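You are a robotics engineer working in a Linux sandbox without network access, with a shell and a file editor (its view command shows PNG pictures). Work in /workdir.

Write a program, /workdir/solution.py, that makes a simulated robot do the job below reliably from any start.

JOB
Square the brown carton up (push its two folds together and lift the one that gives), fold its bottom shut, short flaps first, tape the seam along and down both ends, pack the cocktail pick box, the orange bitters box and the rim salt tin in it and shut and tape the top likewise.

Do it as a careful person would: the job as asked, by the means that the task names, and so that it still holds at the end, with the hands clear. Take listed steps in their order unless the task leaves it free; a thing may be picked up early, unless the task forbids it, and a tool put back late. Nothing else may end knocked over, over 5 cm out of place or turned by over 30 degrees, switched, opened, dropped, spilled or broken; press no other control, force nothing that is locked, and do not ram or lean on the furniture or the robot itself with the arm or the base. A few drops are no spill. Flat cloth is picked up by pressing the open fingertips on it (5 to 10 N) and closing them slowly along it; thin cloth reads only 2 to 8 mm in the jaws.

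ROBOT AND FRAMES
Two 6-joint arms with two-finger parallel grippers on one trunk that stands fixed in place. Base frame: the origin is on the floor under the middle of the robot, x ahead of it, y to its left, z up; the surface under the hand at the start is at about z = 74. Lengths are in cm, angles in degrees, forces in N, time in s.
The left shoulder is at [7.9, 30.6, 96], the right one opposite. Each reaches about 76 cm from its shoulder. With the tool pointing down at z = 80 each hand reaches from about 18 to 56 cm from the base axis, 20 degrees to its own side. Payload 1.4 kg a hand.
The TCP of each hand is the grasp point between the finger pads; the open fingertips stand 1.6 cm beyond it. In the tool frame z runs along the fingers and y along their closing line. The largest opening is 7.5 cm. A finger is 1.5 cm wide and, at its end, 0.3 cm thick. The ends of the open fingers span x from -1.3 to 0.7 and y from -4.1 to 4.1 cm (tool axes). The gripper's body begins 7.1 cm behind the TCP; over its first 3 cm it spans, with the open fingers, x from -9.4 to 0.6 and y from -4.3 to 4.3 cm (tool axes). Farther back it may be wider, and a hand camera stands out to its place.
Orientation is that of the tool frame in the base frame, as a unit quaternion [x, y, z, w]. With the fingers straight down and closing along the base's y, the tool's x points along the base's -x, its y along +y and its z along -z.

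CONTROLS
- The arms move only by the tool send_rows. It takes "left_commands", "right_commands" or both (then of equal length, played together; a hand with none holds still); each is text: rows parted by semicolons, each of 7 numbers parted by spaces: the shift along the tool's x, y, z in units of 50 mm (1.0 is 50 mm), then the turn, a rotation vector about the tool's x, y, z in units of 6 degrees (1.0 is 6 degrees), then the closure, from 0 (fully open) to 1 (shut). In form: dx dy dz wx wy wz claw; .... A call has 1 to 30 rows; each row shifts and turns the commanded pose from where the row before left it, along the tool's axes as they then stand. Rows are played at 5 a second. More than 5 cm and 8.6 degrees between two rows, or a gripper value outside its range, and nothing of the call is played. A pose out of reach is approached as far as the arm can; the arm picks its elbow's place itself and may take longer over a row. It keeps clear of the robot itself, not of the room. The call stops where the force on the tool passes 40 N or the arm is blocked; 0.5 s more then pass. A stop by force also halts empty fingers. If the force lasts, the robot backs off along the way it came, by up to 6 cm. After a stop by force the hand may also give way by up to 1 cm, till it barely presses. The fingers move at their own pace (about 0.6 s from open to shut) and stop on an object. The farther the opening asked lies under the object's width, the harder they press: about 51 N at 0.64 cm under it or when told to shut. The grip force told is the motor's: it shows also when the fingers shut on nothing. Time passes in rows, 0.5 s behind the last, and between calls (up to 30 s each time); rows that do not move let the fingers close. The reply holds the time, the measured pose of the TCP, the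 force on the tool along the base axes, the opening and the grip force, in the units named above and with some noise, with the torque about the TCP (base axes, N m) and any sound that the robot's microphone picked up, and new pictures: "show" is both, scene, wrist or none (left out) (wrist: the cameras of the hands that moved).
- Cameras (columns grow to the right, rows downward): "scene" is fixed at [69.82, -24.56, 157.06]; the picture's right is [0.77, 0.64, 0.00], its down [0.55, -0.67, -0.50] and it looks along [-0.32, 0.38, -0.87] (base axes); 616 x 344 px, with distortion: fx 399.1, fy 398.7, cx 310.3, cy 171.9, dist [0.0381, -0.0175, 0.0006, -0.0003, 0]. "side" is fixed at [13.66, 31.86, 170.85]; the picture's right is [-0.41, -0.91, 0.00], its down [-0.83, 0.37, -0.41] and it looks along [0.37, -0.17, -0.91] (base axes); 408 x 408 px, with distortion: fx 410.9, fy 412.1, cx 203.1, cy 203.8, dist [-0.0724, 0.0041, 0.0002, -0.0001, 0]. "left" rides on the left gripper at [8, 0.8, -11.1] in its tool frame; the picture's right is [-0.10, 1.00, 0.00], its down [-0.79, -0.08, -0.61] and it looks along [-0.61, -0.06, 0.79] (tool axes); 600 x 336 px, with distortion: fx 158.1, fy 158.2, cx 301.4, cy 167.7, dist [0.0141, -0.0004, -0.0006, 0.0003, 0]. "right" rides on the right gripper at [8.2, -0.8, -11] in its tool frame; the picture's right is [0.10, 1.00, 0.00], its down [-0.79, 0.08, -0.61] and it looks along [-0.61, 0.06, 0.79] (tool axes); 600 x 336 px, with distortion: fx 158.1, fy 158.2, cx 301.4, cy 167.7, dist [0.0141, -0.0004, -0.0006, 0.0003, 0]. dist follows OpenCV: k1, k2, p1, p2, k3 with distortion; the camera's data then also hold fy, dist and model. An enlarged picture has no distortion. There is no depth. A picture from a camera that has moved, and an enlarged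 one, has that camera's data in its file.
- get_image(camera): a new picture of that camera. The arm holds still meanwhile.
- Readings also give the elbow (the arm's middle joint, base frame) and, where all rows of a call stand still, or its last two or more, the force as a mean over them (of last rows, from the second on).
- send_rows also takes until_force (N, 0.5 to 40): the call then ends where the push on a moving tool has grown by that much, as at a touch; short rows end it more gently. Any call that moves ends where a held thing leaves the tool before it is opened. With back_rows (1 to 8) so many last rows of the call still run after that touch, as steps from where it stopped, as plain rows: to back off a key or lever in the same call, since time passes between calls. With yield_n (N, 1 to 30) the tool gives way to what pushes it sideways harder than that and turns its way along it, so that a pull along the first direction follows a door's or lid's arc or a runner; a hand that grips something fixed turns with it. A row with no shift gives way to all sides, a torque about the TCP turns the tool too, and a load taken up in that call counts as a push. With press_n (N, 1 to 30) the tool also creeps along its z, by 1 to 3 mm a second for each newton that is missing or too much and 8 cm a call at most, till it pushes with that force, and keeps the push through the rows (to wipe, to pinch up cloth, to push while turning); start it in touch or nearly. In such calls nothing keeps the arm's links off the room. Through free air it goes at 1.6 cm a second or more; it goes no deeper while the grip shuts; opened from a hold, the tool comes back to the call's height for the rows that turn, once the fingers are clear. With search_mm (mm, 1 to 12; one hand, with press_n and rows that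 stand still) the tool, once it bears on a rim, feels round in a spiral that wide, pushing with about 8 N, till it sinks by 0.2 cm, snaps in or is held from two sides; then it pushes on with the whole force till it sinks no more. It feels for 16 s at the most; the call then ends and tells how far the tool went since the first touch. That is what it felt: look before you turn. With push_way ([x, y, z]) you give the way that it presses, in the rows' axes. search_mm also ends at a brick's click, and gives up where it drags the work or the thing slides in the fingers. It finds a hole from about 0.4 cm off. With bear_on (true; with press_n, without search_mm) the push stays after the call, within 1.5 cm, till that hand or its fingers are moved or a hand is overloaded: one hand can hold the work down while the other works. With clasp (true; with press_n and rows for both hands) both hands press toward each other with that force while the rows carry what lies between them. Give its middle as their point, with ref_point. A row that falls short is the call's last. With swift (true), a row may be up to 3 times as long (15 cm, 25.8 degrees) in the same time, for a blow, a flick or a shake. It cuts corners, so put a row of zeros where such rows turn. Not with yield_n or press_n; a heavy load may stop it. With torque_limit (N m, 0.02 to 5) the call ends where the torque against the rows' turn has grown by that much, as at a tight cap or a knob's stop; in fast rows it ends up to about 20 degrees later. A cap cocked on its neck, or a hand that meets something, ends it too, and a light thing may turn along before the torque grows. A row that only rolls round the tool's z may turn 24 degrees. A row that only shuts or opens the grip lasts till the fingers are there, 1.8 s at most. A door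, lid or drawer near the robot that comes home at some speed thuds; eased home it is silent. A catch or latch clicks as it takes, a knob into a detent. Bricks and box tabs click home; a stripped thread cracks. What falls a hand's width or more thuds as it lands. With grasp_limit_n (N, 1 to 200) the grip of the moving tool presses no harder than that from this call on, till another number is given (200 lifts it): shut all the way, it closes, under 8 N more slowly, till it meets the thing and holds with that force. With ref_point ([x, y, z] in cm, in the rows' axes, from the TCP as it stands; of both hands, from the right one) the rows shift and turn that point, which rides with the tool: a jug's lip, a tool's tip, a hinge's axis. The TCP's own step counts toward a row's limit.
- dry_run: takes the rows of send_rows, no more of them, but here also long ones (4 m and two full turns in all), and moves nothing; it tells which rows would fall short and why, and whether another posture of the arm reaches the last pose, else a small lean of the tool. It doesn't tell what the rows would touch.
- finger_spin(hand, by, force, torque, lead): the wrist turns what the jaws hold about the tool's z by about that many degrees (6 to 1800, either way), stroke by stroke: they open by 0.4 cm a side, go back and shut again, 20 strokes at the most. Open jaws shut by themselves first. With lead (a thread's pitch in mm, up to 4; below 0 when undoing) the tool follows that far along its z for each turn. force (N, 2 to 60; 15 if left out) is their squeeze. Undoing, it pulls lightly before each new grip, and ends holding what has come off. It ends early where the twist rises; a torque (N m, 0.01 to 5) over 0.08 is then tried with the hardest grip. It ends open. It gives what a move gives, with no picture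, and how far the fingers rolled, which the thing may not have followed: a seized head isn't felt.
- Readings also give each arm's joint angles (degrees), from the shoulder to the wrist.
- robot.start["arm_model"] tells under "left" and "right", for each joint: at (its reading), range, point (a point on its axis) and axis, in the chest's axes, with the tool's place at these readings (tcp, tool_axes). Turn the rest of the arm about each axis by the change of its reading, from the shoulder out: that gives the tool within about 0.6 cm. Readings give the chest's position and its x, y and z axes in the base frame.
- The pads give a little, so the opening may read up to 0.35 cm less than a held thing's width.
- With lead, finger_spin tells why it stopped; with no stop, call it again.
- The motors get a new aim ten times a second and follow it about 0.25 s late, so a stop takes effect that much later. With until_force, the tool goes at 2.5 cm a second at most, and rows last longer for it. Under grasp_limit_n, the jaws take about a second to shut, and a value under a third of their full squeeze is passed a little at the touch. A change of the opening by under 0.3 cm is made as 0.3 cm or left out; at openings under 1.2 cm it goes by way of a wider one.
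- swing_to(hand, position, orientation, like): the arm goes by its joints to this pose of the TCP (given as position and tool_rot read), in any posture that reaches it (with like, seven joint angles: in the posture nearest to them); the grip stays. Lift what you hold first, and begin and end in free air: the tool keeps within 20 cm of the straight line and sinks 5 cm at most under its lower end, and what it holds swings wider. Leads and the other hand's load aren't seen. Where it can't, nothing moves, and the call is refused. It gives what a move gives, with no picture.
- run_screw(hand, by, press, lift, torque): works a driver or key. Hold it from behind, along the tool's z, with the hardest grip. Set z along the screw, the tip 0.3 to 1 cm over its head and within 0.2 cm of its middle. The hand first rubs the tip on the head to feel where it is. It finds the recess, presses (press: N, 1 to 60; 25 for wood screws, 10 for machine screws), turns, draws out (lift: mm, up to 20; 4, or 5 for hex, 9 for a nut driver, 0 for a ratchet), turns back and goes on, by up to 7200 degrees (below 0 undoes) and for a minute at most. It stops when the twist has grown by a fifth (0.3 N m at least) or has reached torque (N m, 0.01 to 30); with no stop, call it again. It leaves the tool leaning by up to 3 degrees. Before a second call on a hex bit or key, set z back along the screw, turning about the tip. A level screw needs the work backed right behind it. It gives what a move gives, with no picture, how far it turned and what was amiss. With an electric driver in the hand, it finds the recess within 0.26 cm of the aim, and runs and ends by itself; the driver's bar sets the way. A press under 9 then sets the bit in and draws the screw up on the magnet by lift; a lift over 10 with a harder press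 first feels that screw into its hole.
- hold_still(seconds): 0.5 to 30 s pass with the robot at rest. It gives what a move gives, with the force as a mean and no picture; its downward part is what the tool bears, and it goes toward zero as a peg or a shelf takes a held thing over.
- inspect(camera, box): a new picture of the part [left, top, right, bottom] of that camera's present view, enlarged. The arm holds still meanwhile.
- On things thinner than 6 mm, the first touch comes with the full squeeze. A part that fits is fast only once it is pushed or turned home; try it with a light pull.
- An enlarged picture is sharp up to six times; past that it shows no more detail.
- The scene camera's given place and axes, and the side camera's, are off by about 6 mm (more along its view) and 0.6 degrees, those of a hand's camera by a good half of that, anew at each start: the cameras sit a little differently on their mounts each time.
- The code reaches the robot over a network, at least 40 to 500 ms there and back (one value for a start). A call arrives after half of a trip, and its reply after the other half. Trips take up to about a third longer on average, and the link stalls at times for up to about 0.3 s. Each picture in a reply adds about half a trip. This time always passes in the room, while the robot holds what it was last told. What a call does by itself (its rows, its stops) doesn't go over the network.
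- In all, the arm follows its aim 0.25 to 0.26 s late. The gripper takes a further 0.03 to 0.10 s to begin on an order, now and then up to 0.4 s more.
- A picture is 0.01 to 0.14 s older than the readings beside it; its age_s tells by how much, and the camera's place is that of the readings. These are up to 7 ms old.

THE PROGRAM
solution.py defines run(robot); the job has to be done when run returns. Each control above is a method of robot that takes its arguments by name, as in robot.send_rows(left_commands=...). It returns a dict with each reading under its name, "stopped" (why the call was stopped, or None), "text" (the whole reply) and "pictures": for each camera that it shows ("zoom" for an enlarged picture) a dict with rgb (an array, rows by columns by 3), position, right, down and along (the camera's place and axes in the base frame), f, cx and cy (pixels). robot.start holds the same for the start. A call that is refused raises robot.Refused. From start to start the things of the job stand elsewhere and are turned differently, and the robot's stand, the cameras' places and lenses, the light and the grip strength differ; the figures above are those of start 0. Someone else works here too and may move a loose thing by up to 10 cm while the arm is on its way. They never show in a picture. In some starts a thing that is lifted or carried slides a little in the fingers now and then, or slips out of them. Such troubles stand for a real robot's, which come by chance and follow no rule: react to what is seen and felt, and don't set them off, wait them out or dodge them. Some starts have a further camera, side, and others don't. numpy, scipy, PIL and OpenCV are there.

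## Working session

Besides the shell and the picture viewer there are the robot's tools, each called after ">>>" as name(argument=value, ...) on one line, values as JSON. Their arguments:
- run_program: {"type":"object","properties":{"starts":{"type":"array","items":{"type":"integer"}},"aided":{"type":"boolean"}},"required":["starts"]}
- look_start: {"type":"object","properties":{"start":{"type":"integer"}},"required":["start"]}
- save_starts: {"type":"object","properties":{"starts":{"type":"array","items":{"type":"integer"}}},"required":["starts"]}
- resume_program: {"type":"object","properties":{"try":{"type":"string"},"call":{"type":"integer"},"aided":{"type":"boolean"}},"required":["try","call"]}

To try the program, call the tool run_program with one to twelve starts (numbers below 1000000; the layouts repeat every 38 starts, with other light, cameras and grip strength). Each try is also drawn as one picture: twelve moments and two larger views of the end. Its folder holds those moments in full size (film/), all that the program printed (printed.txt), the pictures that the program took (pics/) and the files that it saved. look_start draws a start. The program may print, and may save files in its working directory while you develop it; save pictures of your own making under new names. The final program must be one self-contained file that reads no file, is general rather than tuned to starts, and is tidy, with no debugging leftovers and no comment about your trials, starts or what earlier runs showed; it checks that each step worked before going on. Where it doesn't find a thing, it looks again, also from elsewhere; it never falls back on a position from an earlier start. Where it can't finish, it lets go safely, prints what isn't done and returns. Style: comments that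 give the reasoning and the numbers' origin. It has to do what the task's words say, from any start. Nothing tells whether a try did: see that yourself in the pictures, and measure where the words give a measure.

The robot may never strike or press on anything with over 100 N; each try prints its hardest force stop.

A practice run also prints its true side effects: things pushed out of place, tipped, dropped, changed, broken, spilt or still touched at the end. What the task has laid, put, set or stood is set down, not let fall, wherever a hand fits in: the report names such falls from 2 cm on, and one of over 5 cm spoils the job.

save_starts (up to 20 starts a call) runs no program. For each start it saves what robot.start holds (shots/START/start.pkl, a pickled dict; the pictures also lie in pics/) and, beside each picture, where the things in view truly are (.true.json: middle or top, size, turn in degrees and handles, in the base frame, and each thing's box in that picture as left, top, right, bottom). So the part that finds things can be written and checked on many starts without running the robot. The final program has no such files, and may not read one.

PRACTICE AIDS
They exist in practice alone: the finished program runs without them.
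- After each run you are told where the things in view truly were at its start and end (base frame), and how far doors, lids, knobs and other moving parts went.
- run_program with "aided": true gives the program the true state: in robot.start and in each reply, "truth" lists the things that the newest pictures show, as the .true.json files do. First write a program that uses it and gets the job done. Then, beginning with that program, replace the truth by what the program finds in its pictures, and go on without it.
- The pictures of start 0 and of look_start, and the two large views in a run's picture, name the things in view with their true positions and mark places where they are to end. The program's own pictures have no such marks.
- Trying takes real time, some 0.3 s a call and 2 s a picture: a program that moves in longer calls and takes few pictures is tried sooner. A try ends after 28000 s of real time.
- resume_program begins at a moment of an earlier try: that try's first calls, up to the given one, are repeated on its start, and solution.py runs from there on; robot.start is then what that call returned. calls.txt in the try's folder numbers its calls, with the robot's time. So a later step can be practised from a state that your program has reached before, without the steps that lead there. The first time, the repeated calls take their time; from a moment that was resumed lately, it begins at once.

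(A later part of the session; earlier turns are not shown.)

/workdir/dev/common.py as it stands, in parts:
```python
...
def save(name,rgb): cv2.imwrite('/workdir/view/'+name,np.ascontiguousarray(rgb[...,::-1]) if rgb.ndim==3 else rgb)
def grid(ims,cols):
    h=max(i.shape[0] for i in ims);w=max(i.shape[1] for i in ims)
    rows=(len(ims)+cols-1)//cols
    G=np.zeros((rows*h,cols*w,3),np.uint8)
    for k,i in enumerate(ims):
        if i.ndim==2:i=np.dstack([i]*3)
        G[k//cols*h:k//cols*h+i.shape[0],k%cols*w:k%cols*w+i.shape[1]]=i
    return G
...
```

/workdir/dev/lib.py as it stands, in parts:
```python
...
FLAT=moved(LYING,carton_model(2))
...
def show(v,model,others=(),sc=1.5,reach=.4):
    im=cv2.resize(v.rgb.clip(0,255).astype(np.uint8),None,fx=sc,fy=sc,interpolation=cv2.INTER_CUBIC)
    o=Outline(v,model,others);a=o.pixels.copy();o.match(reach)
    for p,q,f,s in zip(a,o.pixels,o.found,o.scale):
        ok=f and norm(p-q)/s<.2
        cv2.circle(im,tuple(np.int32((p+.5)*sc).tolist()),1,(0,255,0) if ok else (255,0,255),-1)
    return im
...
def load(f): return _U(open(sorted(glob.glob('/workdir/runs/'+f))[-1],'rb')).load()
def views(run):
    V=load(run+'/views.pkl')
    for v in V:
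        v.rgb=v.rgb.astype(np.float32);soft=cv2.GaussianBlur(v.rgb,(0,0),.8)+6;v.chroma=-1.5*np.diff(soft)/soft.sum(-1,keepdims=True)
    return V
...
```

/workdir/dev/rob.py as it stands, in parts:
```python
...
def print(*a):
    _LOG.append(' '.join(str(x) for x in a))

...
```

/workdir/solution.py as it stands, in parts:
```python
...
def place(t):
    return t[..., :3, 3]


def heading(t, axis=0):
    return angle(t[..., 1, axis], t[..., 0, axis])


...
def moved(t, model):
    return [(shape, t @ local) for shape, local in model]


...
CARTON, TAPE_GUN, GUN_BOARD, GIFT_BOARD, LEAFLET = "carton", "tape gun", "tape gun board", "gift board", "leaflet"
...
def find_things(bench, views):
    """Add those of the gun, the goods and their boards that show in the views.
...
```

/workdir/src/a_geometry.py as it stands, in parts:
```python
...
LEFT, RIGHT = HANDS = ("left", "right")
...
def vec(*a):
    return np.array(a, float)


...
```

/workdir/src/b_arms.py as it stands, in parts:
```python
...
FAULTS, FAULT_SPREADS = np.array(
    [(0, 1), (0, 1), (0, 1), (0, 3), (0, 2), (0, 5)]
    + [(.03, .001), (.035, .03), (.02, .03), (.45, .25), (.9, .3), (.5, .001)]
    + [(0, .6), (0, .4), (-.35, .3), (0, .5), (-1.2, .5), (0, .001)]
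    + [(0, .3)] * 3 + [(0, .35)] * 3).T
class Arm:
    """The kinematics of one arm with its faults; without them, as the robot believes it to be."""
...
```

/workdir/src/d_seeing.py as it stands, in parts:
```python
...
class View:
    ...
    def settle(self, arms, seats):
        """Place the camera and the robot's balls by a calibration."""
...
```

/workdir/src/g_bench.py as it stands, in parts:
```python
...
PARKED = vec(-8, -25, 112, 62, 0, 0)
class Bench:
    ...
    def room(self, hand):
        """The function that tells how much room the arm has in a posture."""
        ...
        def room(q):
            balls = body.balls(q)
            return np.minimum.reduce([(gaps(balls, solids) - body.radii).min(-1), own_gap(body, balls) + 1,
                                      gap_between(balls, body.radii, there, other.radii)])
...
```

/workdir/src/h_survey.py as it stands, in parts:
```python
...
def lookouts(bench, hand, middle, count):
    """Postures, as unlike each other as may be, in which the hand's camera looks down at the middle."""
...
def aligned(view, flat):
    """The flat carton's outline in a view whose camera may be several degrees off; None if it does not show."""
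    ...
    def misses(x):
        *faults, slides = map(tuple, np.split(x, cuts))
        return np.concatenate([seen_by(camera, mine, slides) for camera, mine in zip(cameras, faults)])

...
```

>>> run_program(starts=[35,12,17,13,22,28,0], aided=true)

```text
start 35: the program ran to its end; ended at 97 s after 48 calls; force stops 0; side effects: none; picture: runs/041_start35/film.png
truly, at the start (base frame, cm): brown carton middle [26.2, -18.0, 74.2], turned -125.0 degrees; cocktail pick box middle [44.6, 3.4, 76.0], turned 16.0 degrees; brown carton inside top [22.5, -15.4, 81.8], turned -125.0 degrees; orange bitters box middle [42.1, 12.1, 76.9], turned 16.0 degrees; rim salt tin middle [47.2, -5.5, 76.8], turned 16.0 degrees; brown carton back top flap middle [24.8, -35.3, 75.1], turned to 0.0 degrees (shut 90.0, open 0.0); brown carton front top flap middle [33.4, -23.1, 74.2], turned to 0.0 degrees (shut 90.0, open 0.0); brown carton left top flap middle [34.8, -20.4, 74.8], turned to 0.0 degrees (shut 90.0, open 0.0); brown carton back wall middle [17.5, -30.2, 75.1], turned to 178.0 degrees (shut 90.0, open 0.0); brown carton left bottom flap middle [21.0, -10.6, 74.8], turned to 0.0 degrees (shut 90.0, open 0.0); brown carton left wall middle [27.9, -15.5, 74.8], turned to 2.0 degrees (shut 90.0, open 0.0); gift board middle [44.8, 3.0, 74.4], turned 16.0 degrees; brown carton front bottom flap middle [18.9, -12.8, 74.2], turned to 0.0 degrees (shut 90.0, open 0.0); carton leaflet middle [52.1, -49.1, 87.3], turned -140.0 degrees; brown carton back bottom flap middle [10.3, -25.1, 75.1], turned to 0.0 degrees (shut 90.0, open 0.0); red tape gun middle [-5.2, -48.4, 77.8], turned -49.0 degrees
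truly, at the end (base frame, cm): cocktail pick box middle [44.6, 3.4, 76.0], turned 16.0 degrees; brown carton inside top [22.5, -15.4, 81.8], turned -125.0 degrees; orange bitters box middle [42.1, 12.1, 76.9], turned 16.0 degrees; rim salt tin middle [47.2, -5.5, 76.8], turned 16.0 degrees; brown carton back top flap middle [24.8, -35.3, 75.1], turned to 0.0 degrees (shut 90.0, open 0.0); brown carton back wall middle [17.5, -30.2, 75.1], turned to 178.0 degrees (shut 90.0, open 0.0); brown carton front top flap middle [33.4, -23.1, 74.2], turned to 0.0 degrees (shut 90.0, open 0.0); brown carton left top flap middle [34.8, -20.4, 74.8], turned to 0.0 degrees (shut 90.0, open 0.0); brown carton left wall middle [27.9, -15.5, 74.8], turned to 2.0 degrees (shut 90.0, open 0.0); carton leaflet middle [52.1, -49.1, 87.3], turned -140.0 degrees; brown carton back bottom flap middle [10.3, -25.1, 75.1], turned to 0.0 degrees (shut 90.0, open 0.0); brown carton front bottom flap middle [18.9, -12.8, 74.2], turned to 0.0 degrees (shut 90.0, open 0.0); brown carton left bottom flap middle [21.0, -10.6, 74.8], turned to 0.0 degrees (shut 90.0, open 0.0); gift board middle [44.8, 3.0, 74.4], turned 16.0 degrees
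truly, parts that move: brown carton back top flap turns from 90 (shut) to 0 (open) degrees: 0 at the start, 0 to 0 on the way, 0 at the end; brown carton front top flap turns from 90 (shut) to 0 (open) degrees: 0 at the start, 0 to 0 on the way, 0 at the end; brown carton left top flap turns from 90 (shut) to 0 (open) degrees: 0 at the start, 0 to 0 on the way, 0 at the end; brown carton back wall turns from 90 (shut) to 0 (open) degrees: 178 at the start, 178 to 178 on the way, 178 at the end; brown carton left bottom flap turns from 90 (shut) to 0 (open) degrees: 0 at the start, 0 to 0 on the way, 0 at the end; brown carton left wall turns from 90 (shut) to 0 (open) degrees: 2 at the start, 2 to 2 on the way, 2 at the end; brown carton front bottom flap turns from 90 (shut) to 0 (open) degrees: 0 at the start, 0 to 0 on the way, 0 at the end; brown carton back bottom flap turns from 90 (shut) to 0 (open) degrees: 0 at the start, 0 to 0 on the way, 0 at the end

start 12: the program ran to its end; ended at 100 s after 48 calls; force stops 0; side effects: none; picture: runs/041_start12/film.png
truly, at the start (base frame, cm): brown carton middle [32.1, 25.4, 74.2], turned -44.0 degrees; cocktail pick box middle [13.7, 52.9, 76.0], turned 42.0 degrees; brown carton inside top [28.9, 22.2, 81.8], turned -44.0 degrees; orange bitters box middle [7.7, 59.6, 76.9], turned 42.0 degrees; rim salt tin middle [19.9, 45.9, 76.8], turned 42.0 degrees; brown carton back bottom flap middle [36.6, 8.5, 75.1], turned to 0.0 degrees (shut 90.0, open 0.0); brown carton right bottom flap middle [39.0, 6.7, 74.4], turned to -0.0 degrees (shut 90.0, open 0.0); gift board middle [14.0, 52.5, 74.4], turned 42.0 degrees; brown carton front bottom flap middle [25.9, 19.0, 74.2], turned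 to 0.0 degrees (shut 90.0, open 0.0); brown carton left bottom flap middle [24.0, 21.4, 74.8], turned to 0.0 degrees (shut 90.0, open 0.0); brown carton back wall middle [42.8, 14.9, 75.1], turned to 178.0 degrees (shut 90.0, open 0.0); brown carton right wall middle [45.0, 12.8, 74.4], turned to 2.0 degrees (shut 90.0, open 0.0); brown carton left wall middle [29.9, 27.5, 74.8], turned to 2.0 degrees (shut 90.0, open 0.0); brown carton back top flap middle [49.0, 21.3, 75.1], turned to 0.0 degrees (shut 90.0, open 0.0); brown carton right top flap middle [50.9, 18.9, 74.4], turned to -0.0 degrees (shut 90.0, open 0.0); brown carton front top flap middle [38.2, 31.7, 74.2], turned to 0.0 degrees (shut 90.0, open 0.0)
truly, at the end (base frame, cm): cocktail pick box middle [13.7, 52.9, 76.0], turned 42.0 degrees; brown carton inside top [28.9, 22.2, 81.8], turned -44.0 degrees; orange bitters box middle [7.7, 59.6, 76.9], turned 42.0 degrees; rim salt tin middle [19.9, 45.9, 76.8], turned 42.0 degrees; brown carton left wall middle [29.9, 27.5, 74.8], turned to 2.0 degrees (shut 90.0, open 0.0); brown carton left bottom flap middle [24.0, 21.4, 74.8], turned to 0.0 degrees (shut 90.0, open 0.0); brown carton left top flap middle [35.8, 33.5, 74.8], turned to 0.0 degrees (shut 90.0, open 0.0); brown carton front bottom flap middle [25.9, 19.0, 74.2], turned to 0.0 degrees (shut 90.0, open 0.0); brown carton front top flap middle [38.2, 31.7, 74.2], turned to 0.0 degrees (shut 90.0, open 0.0); brown carton back wall middle [42.8, 14.9, 75.1], turned to 178.0 degrees (shut 90.0, open 0.0); brown carton back bottom flap middle [36.6, 8.5, 75.1], turned to 0.0 degrees (shut 90.0, open 0.0); brown carton back top flap middle [49.0, 21.3, 75.1], turned to 0.0 degrees (shut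 90.0, open 0.0); brown carton right wall middle [45.0, 12.8, 74.4], turned to 2.0 degrees (shut 90.0, open 0.0); brown carton right bottom flap middle [39.0, 6.7, 74.4], turned to -0.0 degrees (shut 90.0, open 0.0); brown carton right top flap middle [50.9, 18.9, 74.4], turned to -0.0 degrees (shut 90.0, open 0.0); gift board middle [14.0, 52.5, 74.4], turned 42.0 degrees
truly, parts that move: brown carton back bottom flap turns from 90 (shut) to 0 (open) degrees: 0 at the start, 0 to 0 on the way, 0 at the end; brown carton right bottom flap turns from 90 (shut) to 0 (open) degrees: -0 at the start, -0 to -0 on the way, -0 at the end; brown carton front bottom flap turns from 90 (shut) to 0 (open) degrees: 0 at the start, 0 to 0 on the way, 0 at the end; brown carton left bottom flap turns from 90 (shut) to 0 (open) degrees: 0 at the start, 0 to 0 on the way, 0 at the end; brown carton back wall turns from 90 (shut) to 0 (open) degrees: 178 at the start, 178 to 178 on the way, 178 at the end; brown carton right wall turns from 90 (shut) to 0 (open) degrees: 2 at the start, 2 to 2 on the way, 2 at the end; brown carton left wall turns from 90 (shut) to 0 (open) degrees: 2 at the start, 2 to 2 on the way, 2 at the end; brown carton back top flap turns from 90 (shut) to 0 (open) degrees: 0 at the start, 0 to 0 on the way, 0 at the end

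start 17: the program ran to its end; ended at 106 s after 47 calls; force stops 0; side effects: none; picture: runs/041_start17/film.png
truly, at the start (base frame, cm): brown carton middle [27.7, 2.5, 74.2], turned -70.0 degrees; cocktail pick box middle [42.8, 29.4, 76.0], turned 69.0 degrees; brown carton inside top [23.5, 0.9, 81.8], turned -70.0 degrees; orange bitters box middle [34.4, 32.6, 76.9], turned 69.0 degrees; rim salt tin middle [51.5, 26.1, 76.8], turned 69.0 degrees; brown carton left wall middle [26.6, 5.3, 74.8], turned to 2.0 degrees (shut 90.0, open 0.0); brown carton back wall middle [32.9, -11.6, 75.1], turned to 178.0 degrees (shut 90.0, open 0.0); brown carton front bottom flap middle [19.3, -0.6, 74.2], turned to 0.0 degrees (shut 90.0, open 0.0); brown carton left bottom flap middle [18.6, 2.3, 74.8], turned to 0.0 degrees (shut 90.0, open 0.0); brown carton back bottom flap middle [24.6, -14.7, 75.1], turned to 0.0 degrees (shut 90.0, open 0.0); brown carton right wall middle [34.0, -14.4, 74.4], turned to 2.0 degrees (shut 90.0, open 0.0); brown carton front top flap middle [36.0, 5.6, 74.2], turned to 0.0 degrees (shut 90.0, open 0.0); brown carton left top flap middle [34.6, 8.3, 74.8], turned to 0.0 degrees (shut 90.0, open 0.0); brown carton right bottom flap middle [26.0, -17.3, 74.4], turned to -0.0 degrees (shut 90.0, open 0.0); brown carton back top flap middle [41.2, -8.5, 75.1], turned to 0.0 degrees (shut 90.0, open 0.0); brown carton right top flap middle [41.9, -11.4, 74.4], turned to -0.0 degrees (shut 90.0, open 0.0)
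truly, at the end (base frame, cm): brown carton middle [27.7, 2.5, 74.2], turned -70.0 degrees; cocktail pick box middle [42.8, 29.4, 76.0], turned 69.0 degrees; brown carton inside top [23.5, 0.9, 81.8], turned -70.0 degrees; orange bitters box middle [34.4, 32.6, 76.9], turned 69.0 degrees; rim salt tin middle [51.5, 26.1, 76.8], turned 69.0 degrees; red tape gun middle [33.8, -43.1, 77.8], turned 1.0 degrees; tape gun board middle [34.3, -43.4, 74.4], turned -89.0 degrees; gift board middle [43.3, 29.2, 74.4], turned 69.0 degrees; brown carton right bottom flap middle [26.0, -17.3, 74.4], turned to -0.0 degrees (shut 90.0, open 0.0); brown carton left top flap middle [34.6, 8.3, 74.8], turned to 0.0 degrees (shut 90.0, open 0.0); brown carton back bottom flap middle [24.6, -14.7, 75.1], turned to 0.0 degrees (shut 90.0, open 0.0); brown carton right wall middle [34.0, -14.4, 74.4], turned to 2.0 degrees (shut 90.0, open 0.0); brown carton left wall middle [26.6, 5.3, 74.8], turned to 2.0 degrees (shut 90.0, open 0.0); brown carton back wall middle [32.9, -11.6, 75.1], turned to 178.0 degrees (shut 90.0, open 0.0); brown carton front top flap middle [36.0, 5.6, 74.2], turned to 0.0 degrees (shut 90.0, open 0.0); brown carton right top flap middle [41.9, -11.4, 74.4], turned to -0.0 degrees (shut 90.0, open 0.0)
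truly, parts that move: brown carton left wall turns from 90 (shut) to 0 (open) degrees: 2 at the start, 2 to 2 on the way, 2 at the end; brown carton back wall turns from 90 (shut) to 0 (open) degrees: 178 at the start, 178 to 178 on the way, 178 at the end; brown carton front bottom flap turns from 90 (shut) to 0 (open) degrees: 0 at the start, 0 to 0 on the way, 0 at the end; brown carton left bottom flap turns from 90 (shut) to 0 (open) degrees: 0 at the start, 0 to 0 on the way, 0 at the end; brown carton back bottom flap turns from 90 (shut) to 0 (open) degrees: 0 at the start, 0 to 0 on the way, 0 at the end; brown carton right wall turns from 90 (shut) to 0 (open) degrees: 2 at the start, 2 to 2 on the way, 2 at the end; brown carton front top flap turns from 90 (shut) to 0 (open) degrees: 0 at the start, 0 to 0 on the way, 0 at the end; brown carton left top flap turns from 90 (shut) to 0 (open) degrees: 0 at the start, 0 to 0 on the way, 0 at the end

start 13: the program ran to its end; ended at 106 s after 48 calls; force stops 0; side effects: none; picture: runs/041_start13/film.png
truly, at the start (base frame, cm): brown carton middle [34.8, -2.7, 74.2], turned -90.0 degrees; cocktail pick box middle [41.3, 26.2, 76.0], turned -94.0 degrees; brown carton inside top [30.3, -2.7, 81.8], turned -90.0 degrees; orange bitters box middle [50.3, 25.6, 76.9], turned -94.0 degrees; rim salt tin middle [32.0, 26.8, 76.8], turned -94.0 degrees; gift board middle [40.8, 26.2, 74.4], turned -94.0 degrees; red tape gun middle [37.4, -43.9, 77.8], turned 0.0 degrees; brown carton back top flap middle [43.7, -17.7, 75.1], turned to 0.0 degrees (shut 90.0, open 0.0); brown carton back wall middle [34.8, -17.7, 75.1], turned to 178.0 degrees (shut 90.0, open 0.0); tape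 gun board middle [37.8, -44.2, 74.4], turned -90.0 degrees; brown carton back bottom flap middle [25.9, -17.7, 75.1], turned to 0.0 degrees (shut 90.0, open 0.0); brown carton left wall middle [34.8, 0.3, 74.8], turned to 2.0 degrees (shut 90.0, open 0.0); brown carton left top flap middle [43.3, 0.3, 74.8], turned to 0.0 degrees (shut 90.0, open 0.0); brown carton left bottom flap middle [26.3, 0.3, 74.8], turned to 0.0 degrees (shut 90.0, open 0.0); brown carton front top flap middle [43.7, -2.7, 74.2], turned to 0.0 degrees (shut 90.0, open 0.0); brown carton front bottom flap middle [25.9, -2.7, 74.2], turned to 0.0 degrees (shut 90.0, open 0.0)
truly, at the end (base frame, cm): brown carton middle [34.8, -2.7, 74.2], turned -90.0 degrees; cocktail pick box middle [41.3, 26.2, 76.0], turned -94.0 degrees; brown carton inside top [30.3, -2.7, 81.8], turned -90.0 degrees; orange bitters box middle [50.3, 25.6, 76.9], turned -94.0 degrees; rim salt tin middle [32.0, 26.8, 76.8], turned -94.0 degrees; red tape gun middle [37.4, -43.9, 77.8], turned 0.0 degrees; gift board middle [40.8, 26.2, 74.4], turned -94.0 degrees; tape gun board middle [37.8, -44.2, 74.4], turned -90.0 degrees; brown carton back bottom flap middle [25.9, -17.7, 75.1], turned to 0.0 degrees (shut 90.0, open 0.0); brown carton back wall middle [34.8, -17.7, 75.1], turned to 178.0 degrees (shut 90.0, open 0.0); brown carton back top flap middle [43.7, -17.7, 75.1], turned to 0.0 degrees (shut 90.0, open 0.0); brown carton left bottom flap middle [26.3, 0.3, 74.8], turned to 0.0 degrees (shut 90.0, open 0.0); brown carton left wall middle [34.8, 0.3, 74.8], turned to 2.0 degrees (shut 90.0, open 0.0); brown carton left top flap middle [43.3, 0.3, 74.8], turned to 0.0 degrees (shut 90.0, open 0.0); brown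 carton front bottom flap middle [25.9, -2.7, 74.2], turned to 0.0 degrees (shut 90.0, open 0.0); brown carton front top flap middle [43.7, -2.7, 74.2], turned to 0.0 degrees (shut 90.0, open 0.0)
truly, parts that move: brown carton back top flap turns from 90 (shut) to 0 (open) degrees: 0 at the start, 0 to 0 on the way, 0 at the end; brown carton back wall turns from 90 (shut) to 0 (open) degrees: 178 at the start, 178 to 178 on the way, 178 at the end; brown carton back bottom flap turns from 90 (shut) to 0 (open) degrees: 0 at the start, 0 to 0 on the way, 0 at the end; brown carton left wall turns from 90 (shut) to 0 (open) degrees: 2 at the start, 2 to 2 on the way, 2 at the end; brown carton left top flap turns from 90 (shut) to 0 (open) degrees: 0 at the start, 0 to 0 on the way, 0 at the end; brown carton left bottom flap turns from 90 (shut) to 0 (open) degrees: 0 at the start, 0 to 0 on the way, 0 at the end; brown carton front top flap turns from 90 (shut) to 0 (open) degrees: 0 at the start, 0 to 0 on the way, 0 at the end; brown carton front bottom flap turns from 90 (shut) to 0 (open) degrees: 0 at the start, 0 to 0 on the way, 0 at the end

start 22: the program ran to its end; ended at 117 s after 49 calls; force stops 0; side effects: none; picture: runs/041_start22/film.png
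truly, at the start (base frame, cm): cocktail pick box middle [64.4, 38.4, 76.0], turned 140.0 degrees; brown carton inside top [43.9, 10.0, 81.8], turned -99.0 degrees; orange bitters box middle [58.6, 31.5, 76.9], turned 140.0 degrees; rim salt tin middle [70.4, 45.4, 76.8], turned 140.0 degrees; brown carton back bottom flap middle [37.3, -4.2, 75.1], turned to 0.0 degrees (shut 90.0, open 0.0); brown carton front bottom flap middle [39.6, 10.7, 74.2], turned to 0.0 degrees (shut 90.0, open 0.0); brown carton left bottom flap middle [40.4, 13.6, 74.8], turned to 0.0 degrees (shut 90.0, open 0.0); brown carton back wall middle [46.1, -5.5, 75.1], turned to 178.0 degrees (shut 90.0, open 0.0); brown carton left wall middle [48.8, 12.3, 74.8], turned to 2.0 degrees (shut 90.0, open 0.0); brown carton back top flap middle [54.9, -6.8, 75.1], turned to 0.0 degrees (shut 90.0, open 0.0); brown carton front top flap middle [57.1, 8.0, 74.2], turned to 0.0 degrees (shut 90.0, open 0.0); brown carton left top flap middle [57.2, 11.0, 74.8], turned to 0.0 degrees (shut 90.0, open 0.0); gift board middle [64.7, 38.8, 74.4], turned 140.0 degrees
truly, at the end (base frame, cm): cocktail pick box middle [64.4, 38.4, 76.0], turned 140.0 degrees; brown carton inside top [43.9, 10.0, 81.8], turned -99.0 degrees; orange bitters box middle [58.6, 31.5, 76.9], turned 140.0 degrees; rim salt tin middle [70.4, 45.4, 76.8], turned 140.0 degrees; brown carton left bottom flap middle [40.4, 13.6, 74.8], turned to 0.0 degrees (shut 90.0, open 0.0); brown carton front bottom flap middle [39.6, 10.7, 74.2], turned to 0.0 degrees (shut 90.0, open 0.0); red tape gun middle [53.0, -31.6, 77.8], turned 5.0 degrees; brown carton left wall middle [48.8, 12.3, 74.8], turned to 2.0 degrees (shut 90.0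, open 0.0); tape gun board middle [53.4, -31.8, 74.4], turned -85.0 degrees; brown carton right bottom flap middle [37.3, -7.2, 74.4], turned to -0.0 degrees (shut 90.0, open 0.0); brown carton back bottom flap middle [37.3, -4.2, 75.1], turned to 0.0 degrees (shut 90.0, open 0.0); brown carton right wall middle [45.6, -8.5, 74.4], turned to 2.0 degrees (shut 90.0, open 0.0); brown carton left top flap middle [57.2, 11.0, 74.8], turned to 0.0 degrees (shut 90.0, open 0.0); brown carton back wall middle [46.1, -5.5, 75.1], turned to 178.0 degrees (shut 90.0, open 0.0); brown carton front top flap middle [57.1, 8.0, 74.2], turned to 0.0 degrees (shut 90.0, open 0.0)
truly, parts that move: brown carton back bottom flap turns from 90 (shut) to 0 (open) degrees: 0 at the start, 0 to 0 on the way, 0 at the end; brown carton front bottom flap turns from 90 (shut) to 0 (open) degrees: 0 at the start, 0 to 0 on the way, 0 at the end; brown carton left bottom flap turns from 90 (shut) to 0 (open) degrees: 0 at the start, 0 to 0 on the way, 0 at the end; brown carton back wall turns from 90 (shut) to 0 (open) degrees: 178 at the start, 178 to 178 on the way, 178 at the end; brown carton left wall turns from 90 (shut) to 0 (open) degrees: 2 at the start, 2 to 2 on the way, 2 at the end; brown carton back top flap turns from 90 (shut) to 0 (open) degrees: 0 at the start, 0 to 0 on the way, 0 at the end; brown carton front top flap turns from 90 (shut) to 0 (open) degrees: 0 at the start, 0 to 0 on the way, 0 at the end; brown carton left top flap turns from 90 (shut) to 0 (open) degrees: 0 at the start, 0 to 0 on the way, 0 at the end

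start 28: the program ran to its end; ended at 100 s after 47 calls; force stops 0; side effects: none; picture: runs/041_start28/film.png
truly, at the start (base frame, cm): cocktail pick box middle [59.5, -10.3, 76.0], turned 17.0 degrees; brown carton inside top [36.2, -23.5, 81.8], turned -144.0 degrees; orange bitters box middle [56.8, -1.7, 76.9], turned 17.0 degrees; rim salt tin middle [62.2, -19.2, 76.8], turned 17.0 degrees; brown carton back wall middle [26.6, -35.9, 75.1], turned to 178.0 degrees (shut 90.0, open 0.0); brown carton back top flap middle [31.8, -43.1, 75.1], turned to 0.0 degrees (shut 90.0, open 0.0); brown carton right top flap middle [29.1, -44.5, 74.4], turned to -0.0 degrees (shut 90.0, open 0.0); brown carton right wall middle [24.1, -37.6, 74.4], turned to 2.0 degrees (shut 90.0, open 0.0); brown carton left bottom flap middle [36.3, -18.5, 74.8], turned to 0.0 degrees (shut 90.0, open 0.0); brown carton front bottom flap middle [33.6, -19.9, 74.2], turned to 0.0 degrees (shut 90.0, open 0.0); brown carton front top flap middle [44.0, -34.4, 74.2], turned to 0.0 degrees (shut 90.0, open 0.0); brown carton back bottom flap middle [21.4, -28.6, 75.1], turned to 0.0 degrees (shut 90.0, open 0.0); brown carton left top flap middle [46.2, -32.3, 74.8], turned to 0.0 degrees (shut 90.0, open 0.0); brown carton left wall middle [41.2, -25.4, 74.8], turned to 2.0 degrees (shut 90.0, open 0.0); brown carton right bottom flap middle [19.2, -30.7, 74.4], turned to -0.0 degrees (shut 90.0, open 0.0); red tape gun middle [18.5, -56.7, 77.8], turned -37.0 degrees
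truly, at the end (base frame, cm): cocktail pick box middle [59.5, -10.3, 76.0], turned 17.0 degrees; brown carton inside top [36.2, -23.5, 81.8], turned -144.0 degrees; orange bitters box middle [56.8, -1.7, 76.9], turned 17.0 degrees; rim salt tin middle [62.2, -19.2, 76.8], turned 17.0 degrees; brown carton back wall middle [26.6, -35.9, 75.1], turned to 178.0 degrees (shut 90.0, open 0.0); brown carton right wall middle [24.1, -37.6, 74.4], turned to 2.0 degrees (shut 90.0, open 0.0); brown carton back bottom flap middle [21.4, -28.6, 75.1], turned to 0.0 degrees (shut 90.0, open 0.0); brown carton back top flap middle [31.8, -43.1, 75.1], turned to 0.0 degrees (shut 90.0, open 0.0); brown carton right top flap middle [29.1, -44.5, 74.4], turned to -0.0 degrees (shut 90.0, open 0.0); brown carton left wall middle [41.2, -25.4, 74.8], turned to 2.0 degrees (shut 90.0, open 0.0); brown carton front bottom flap middle [33.6, -19.9, 74.2], turned to 0.0 degrees (shut 90.0, open 0.0); brown carton front top flap middle [44.0, -34.4, 74.2], turned to 0.0 degrees (shut 90.0, open 0.0); brown carton left bottom flap middle [36.3, -18.5, 74.8], turned to 0.0 degrees (shut 90.0, open 0.0); brown carton left top flap middle [46.2, -32.3, 74.8], turned to 0.0 degrees (shut 90.0, open 0.0); red tape gun middle [18.5, -56.7, 77.8], turned -37.0 degrees; tape gun board middle [18.7, -57.3, 74.4], turned -127.0 degrees
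truly, parts that move: brown carton back wall turns from 90 (shut) to 0 (open) degrees: 178 at the start, 178 to 178 on the way, 178 at the end; brown carton back top flap turns from 90 (shut) to 0 (open) degrees: 0 at the start, 0 to 0 on the way, 0 at the end; brown carton right top flap turns from 90 (shut) to 0 (open) degrees: -0 at the start, -0 to -0 on the way, -0 at the end; brown carton right wall turns from 90 (shut) to 0 (open) degrees: 2 at the start, 2 to 2 on the way, 2 at the end; brown carton left bottom flap turns from 90 (shut) to 0 (open) degrees: 0 at the start, 0 to 0 on the way, 0 at the end; brown carton front bottom flap turns from 90 (shut) to 0 (open) degrees: 0 at the start, 0 to 0 on the way, 0 at the end; brown carton front top flap turns from 90 (shut) to 0 (open) degrees: 0 at the start, 0 to 0 on the way, 0 at the end; brown carton back bottom flap turns from 90 (shut) to 0 (open) degrees: 0 at the start, 0 to 0 on the way, 0 at the end

start 0: the program ran to its end; ended at 109 s after 47 calls; force stops 0; side effects: none; picture: runs/041_start0/film.png
truly, at the start (base frame, cm): brown carton middle [41.3, 12.3, 74.2], turned -105.0 degrees; cocktail pick box middle [41.1, 44.8, 76.0], turned -141.0 degrees; brown carton inside top [37.0, 13.5, 81.8], turned -105.0 degrees; orange bitters box middle [46.7, 37.8, 76.9], turned -141.0 degrees; rim salt tin middle [35.3, 52.0, 76.8], turned -141.0 degrees; brown carton back bottom flap middle [28.8, 0.1, 75.1], turned to 0.0 degrees (shut 90.0, open 0.0); brown carton back wall middle [37.4, -2.2, 75.1], turned to 178.0 degrees (shut 90.0, open 0.0); gift board middle [40.8, 45.2, 74.4], turned -141.0 degrees; brown carton front bottom flap middle [32.7, 14.6, 74.2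], turned to 0.0 degrees (shut 90.0, open 0.0); brown carton back top flap middle [46.0, -4.5, 75.1], turned to 0.0 degrees (shut 90.0, open 0.0); brown carton left bottom flap middle [33.9, 17.4, 74.8], turned to 0.0 degrees (shut 90.0, open 0.0); brown carton left wall middle [42.1, 15.2, 74.8], turned to 2.0 degrees (shut 90.0, open 0.0); brown carton front top flap middle [49.9, 10.0, 74.2], turned to 0.0 degrees (shut 90.0, open 0.0); brown carton left top flap middle [50.3, 13.0, 74.8], turned to 0.0 degrees (shut 90.0, open 0.0); red tape gun middle [45.7, -29.5, 77.8], turned -17.0 degrees; tape gun board middle [46.1, -29.9, 74.4], turned -107.0 degrees
truly, at the end (base frame, cm): cocktail pick box middle [41.1, 44.8, 76.0], turned -141.0 degrees; brown carton inside top [37.0, 13.5, 81.8], turned -105.0 degrees; orange bitters box middle [46.7, 37.8, 76.9], turned -141.0 degrees; rim salt tin middle [35.3, 52.0, 76.8], turned -141.0 degrees; brown carton left bottom flap middle [33.9, 17.4, 74.8], turned to 0.0 degrees (shut 90.0, open 0.0); red tape gun middle [45.7, -29.5, 77.8], turned -17.0 degrees; brown carton front bottom flap middle [32.7, 14.6, 74.2], turned to 0.0 degrees (shut 90.0, open 0.0); tape gun board middle [46.1, -29.9, 74.4], turned -107.0 degrees; brown carton left wall middle [42.1, 15.2, 74.8], turned to 2.0 degrees (shut 90.0, open 0.0); gift board middle [40.8, 45.2, 74.4], turned -141.0 degrees; brown carton left top flap middle [50.3, 13.0, 74.8], turned to 0.0 degrees (shut 90.0, open 0.0); brown carton front top flap middle [49.9, 10.0, 74.2], turned to 0.0 degrees (shut 90.0, open 0.0); brown carton back bottom flap middle [28.8, 0.1, 75.1], turned to 0.0 degrees (shut 90.0, open 0.0); brown carton right wall middle [36.6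, -5.1, 74.4], turned to 2.0 degrees (shut 90.0, open 0.0); brown carton right top flap middle [44.8, -7.3, 74.4], turned to -0.0 degrees (shut 90.0, open 0.0); brown carton back wall middle [37.4, -2.2, 75.1], turned to 178.0 degrees (shut 90.0, open 0.0)
truly, parts that move: brown carton back bottom flap turns from 90 (shut) to 0 (open) degrees: 0 at the start, 0 to 0 on the way, 0 at the end; brown carton back wall turns from 90 (shut) to 0 (open) degrees: 178 at the start, 178 to 178 on the way, 178 at the end; brown carton front bottom flap turns from 90 (shut) to 0 (open) degrees: 0 at the start, 0 to 0 on the way, 0 at the end; brown carton back top flap turns from 90 (shut) to 0 (open) degrees: 0 at the start, 0 to 0 on the way, 0 at the end; brown carton left bottom flap turns from 90 (shut) to 0 (open) degrees: 0 at the start, 0 to 0 on the way, 0 at the end; brown carton left wall turns from 90 (shut) to 0 (open) degrees: 2 at the start, 2 to 2 on the way, 2 at the end; brown carton front top flap turns from 90 (shut) to 0 (open) degrees: 0 at the start, 0 to 0 on the way, 0 at the end; brown carton left top flap turns from 90 (shut) to 0 (open) degrees: 0 at the start, 0 to 0 on the way, 0 at the end
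```

```bash
cd /workdir; for d in runs/041*; do echo $d $(cat $d/log.txt | cut -c1-250); done; du -sh runs/041_start0
```

```text
runs/041_start0 47 FAIL guesses:584 < find:598 < find_things:966 < survey:1010 < main:1090 ValueError('attempt to get argmax of an empty sequence')
runs/041_start12 48 FAIL guesses:584 < find:598 < find_things:966 < survey:1010 < main:1090 ValueError('attempt to get argmax of an empty sequence')
runs/041_start13 48 FAIL guesses:584 < find:598 < find_things:966 < survey:1010 < main:1090 ValueError('attempt to get argmax of an empty sequence')
runs/041_start17 47 FAIL guesses:584 < find:598 < find_things:966 < survey:1010 < main:1090 ValueError('attempt to get argmax of an empty sequence')
runs/041_start22 49 FAIL guesses:584 < find:598 < find_things:966 < survey:1010 < main:1090 ValueError('attempt to get argmax of an empty sequence')
runs/041_start28 47 FAIL survey:995 < main:1090 Trouble('the flat carton is not found')
runs/041_start35 48 FAIL guesses:584 < find:598 < find_things:966 < survey:1010 < main:1090 ValueError('attempt to get argmax of an empty sequence')
39M	runs/041_start0
```

```bash
cd /workdir/dev; cat > t12.py <<'E'
from lib import *
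b=load('041_start0/end.pkl');V=views('041_start0')
print(find_things(b,V[-6:]))
E
python3 t12.py 2>&1 | tail -8; sed -n 575,586p ../solution.py; python3 - <<'E'
from lib import *
b=load('041_start28/end.pkl');V=views('041_start28');F=b.poses[CARTON];print(place(F),heading(F))
save('p.png',grid([show(v,moved(F,FLAT),sc=.7) for v in V[:4]],2))
E
```

```text
cocktail pick box 0.5486725663716814
rim salt tin 0.14285714285714285
orange bitters box 0.6577181208053692
tape gun 0.6325301204819277
{'rim salt tin': array([34.4, 44. , 76.8])}
        layer = []
        for turn in turns:
            distance = gaps(ground((0, 0), size, height), moved(rz(turn), alike))
            inside, rim = distance < .5, (distance > 1.2) & (distance < 3.2)
            stencil = inside / inside.sum() - rim / rim.sum()
            layer.append(cv2.filter2D(found, -1, stencil * np.sqrt(inside.sum()))[size:-size, size:-size])
        scores = scores + np.array(layer)
    poses = []
    for _ in range(count):
        k, i, j = np.unravel_index(scores.argmax(), scores.shape)
        poses.append(pose(middle + vec(i - radius, j - radius, 0)) @ rz(turns[k]))
        scores[np.abs(wrap(np.array(turns) - turns[k])) < 25, max(i - 3, 0):i + 4, max(j - 3, 0):j + 4] = -np.inf
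[ 38.88 -25.94  74.  ] -53.41548293442122
```

View /workdir/view/p.png

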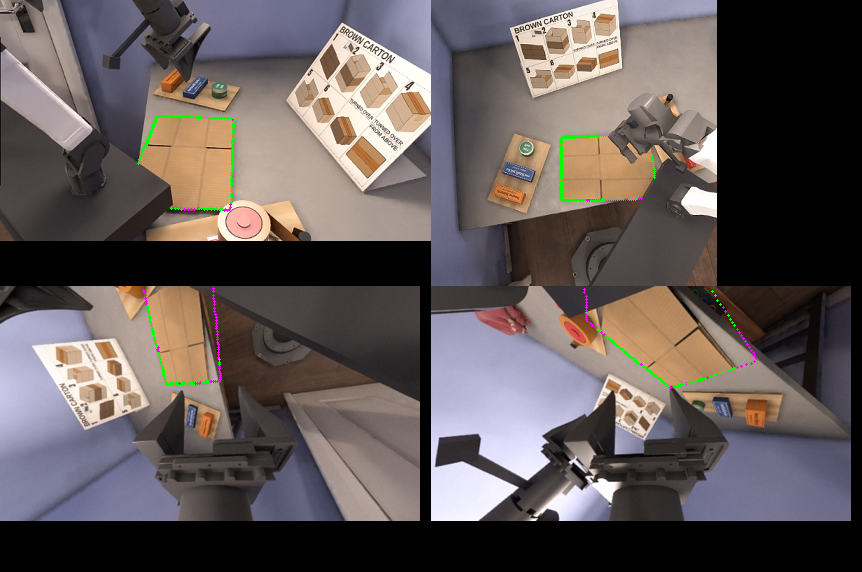

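```bash
cd /workdir/dev; cat > t12.py <<'E'
from lib import *
b=load('041_start0/end.pkl')
for s,t in b.walls: print(s.half,place(t),heading(t))
print(b.room(LEFT)(PARKED),b.room(RIGHT)(PARKED),len(lookouts(b,LEFT,vec(42,38,74),3)))
for n in (28,35):
  b=load(f'041_start{n}/end.pkl');V=views(f'041_start{n}');F=b.poses[CARTON];A={h:Arm(h,FAULTS) for h in HANDS}
  for dark in (0,1):
    r=[]
    for v in V:
        v.settle(A,{k:np.zeros(6) for k in b.rig.seats})
        if dark:
            g=cv2.GaussianBlur(v.rgb,(0,0),.8).mean(-1,keepdims=True);v.chroma=v.chroma*np.clip(g/np.percentile(g,80)*3-.8,0,1).astype(np.float32)
        o=aligned(v,F);r.append(0 if o is None else int(100*(np.abs(o.misses(moved(F,FLAT)))<.2).sum()/len(o.part)))
    print(n,r)
E
python3 t12.py
```

```text
[ 50. 200. 100.] [152.   0. 100.] 0.0
[ 50. 200. 100.] [  0. 114. 100.] 90.0
[ 50.  17. 100.] [-60.22  64.   100.  ] 0.0
[150. 150.  10.] [ 0.  0. 74.] 0.0
0.8773424461529347 0.880087951473496 0
28 [92, 95, 0, 0, 82, 82, 0, 66, 0, 0, 0, 0, 95, 94, 88, 87, 0, 92, 86, 86, 86, 84]
28 [93, 97, 67, 0, 80, 90, 0, 0, 0, 0, 81, 0, 100, 95, 86, 87, 100, 96, 90, 92, 86, 79]
35 [100, 100, 99, 100, 88, 98, 98, 97, 98, 100, 100, 100, 100, 99, 100, 100, 100, 100, 98, 94, 100, 97]
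35 [100, 100, 100, 100, 86, 98, 97, 99, 94, 100, 100, 100, 99, 99, 100, 100, 100, 100, 98, 92, 100, 97]
```

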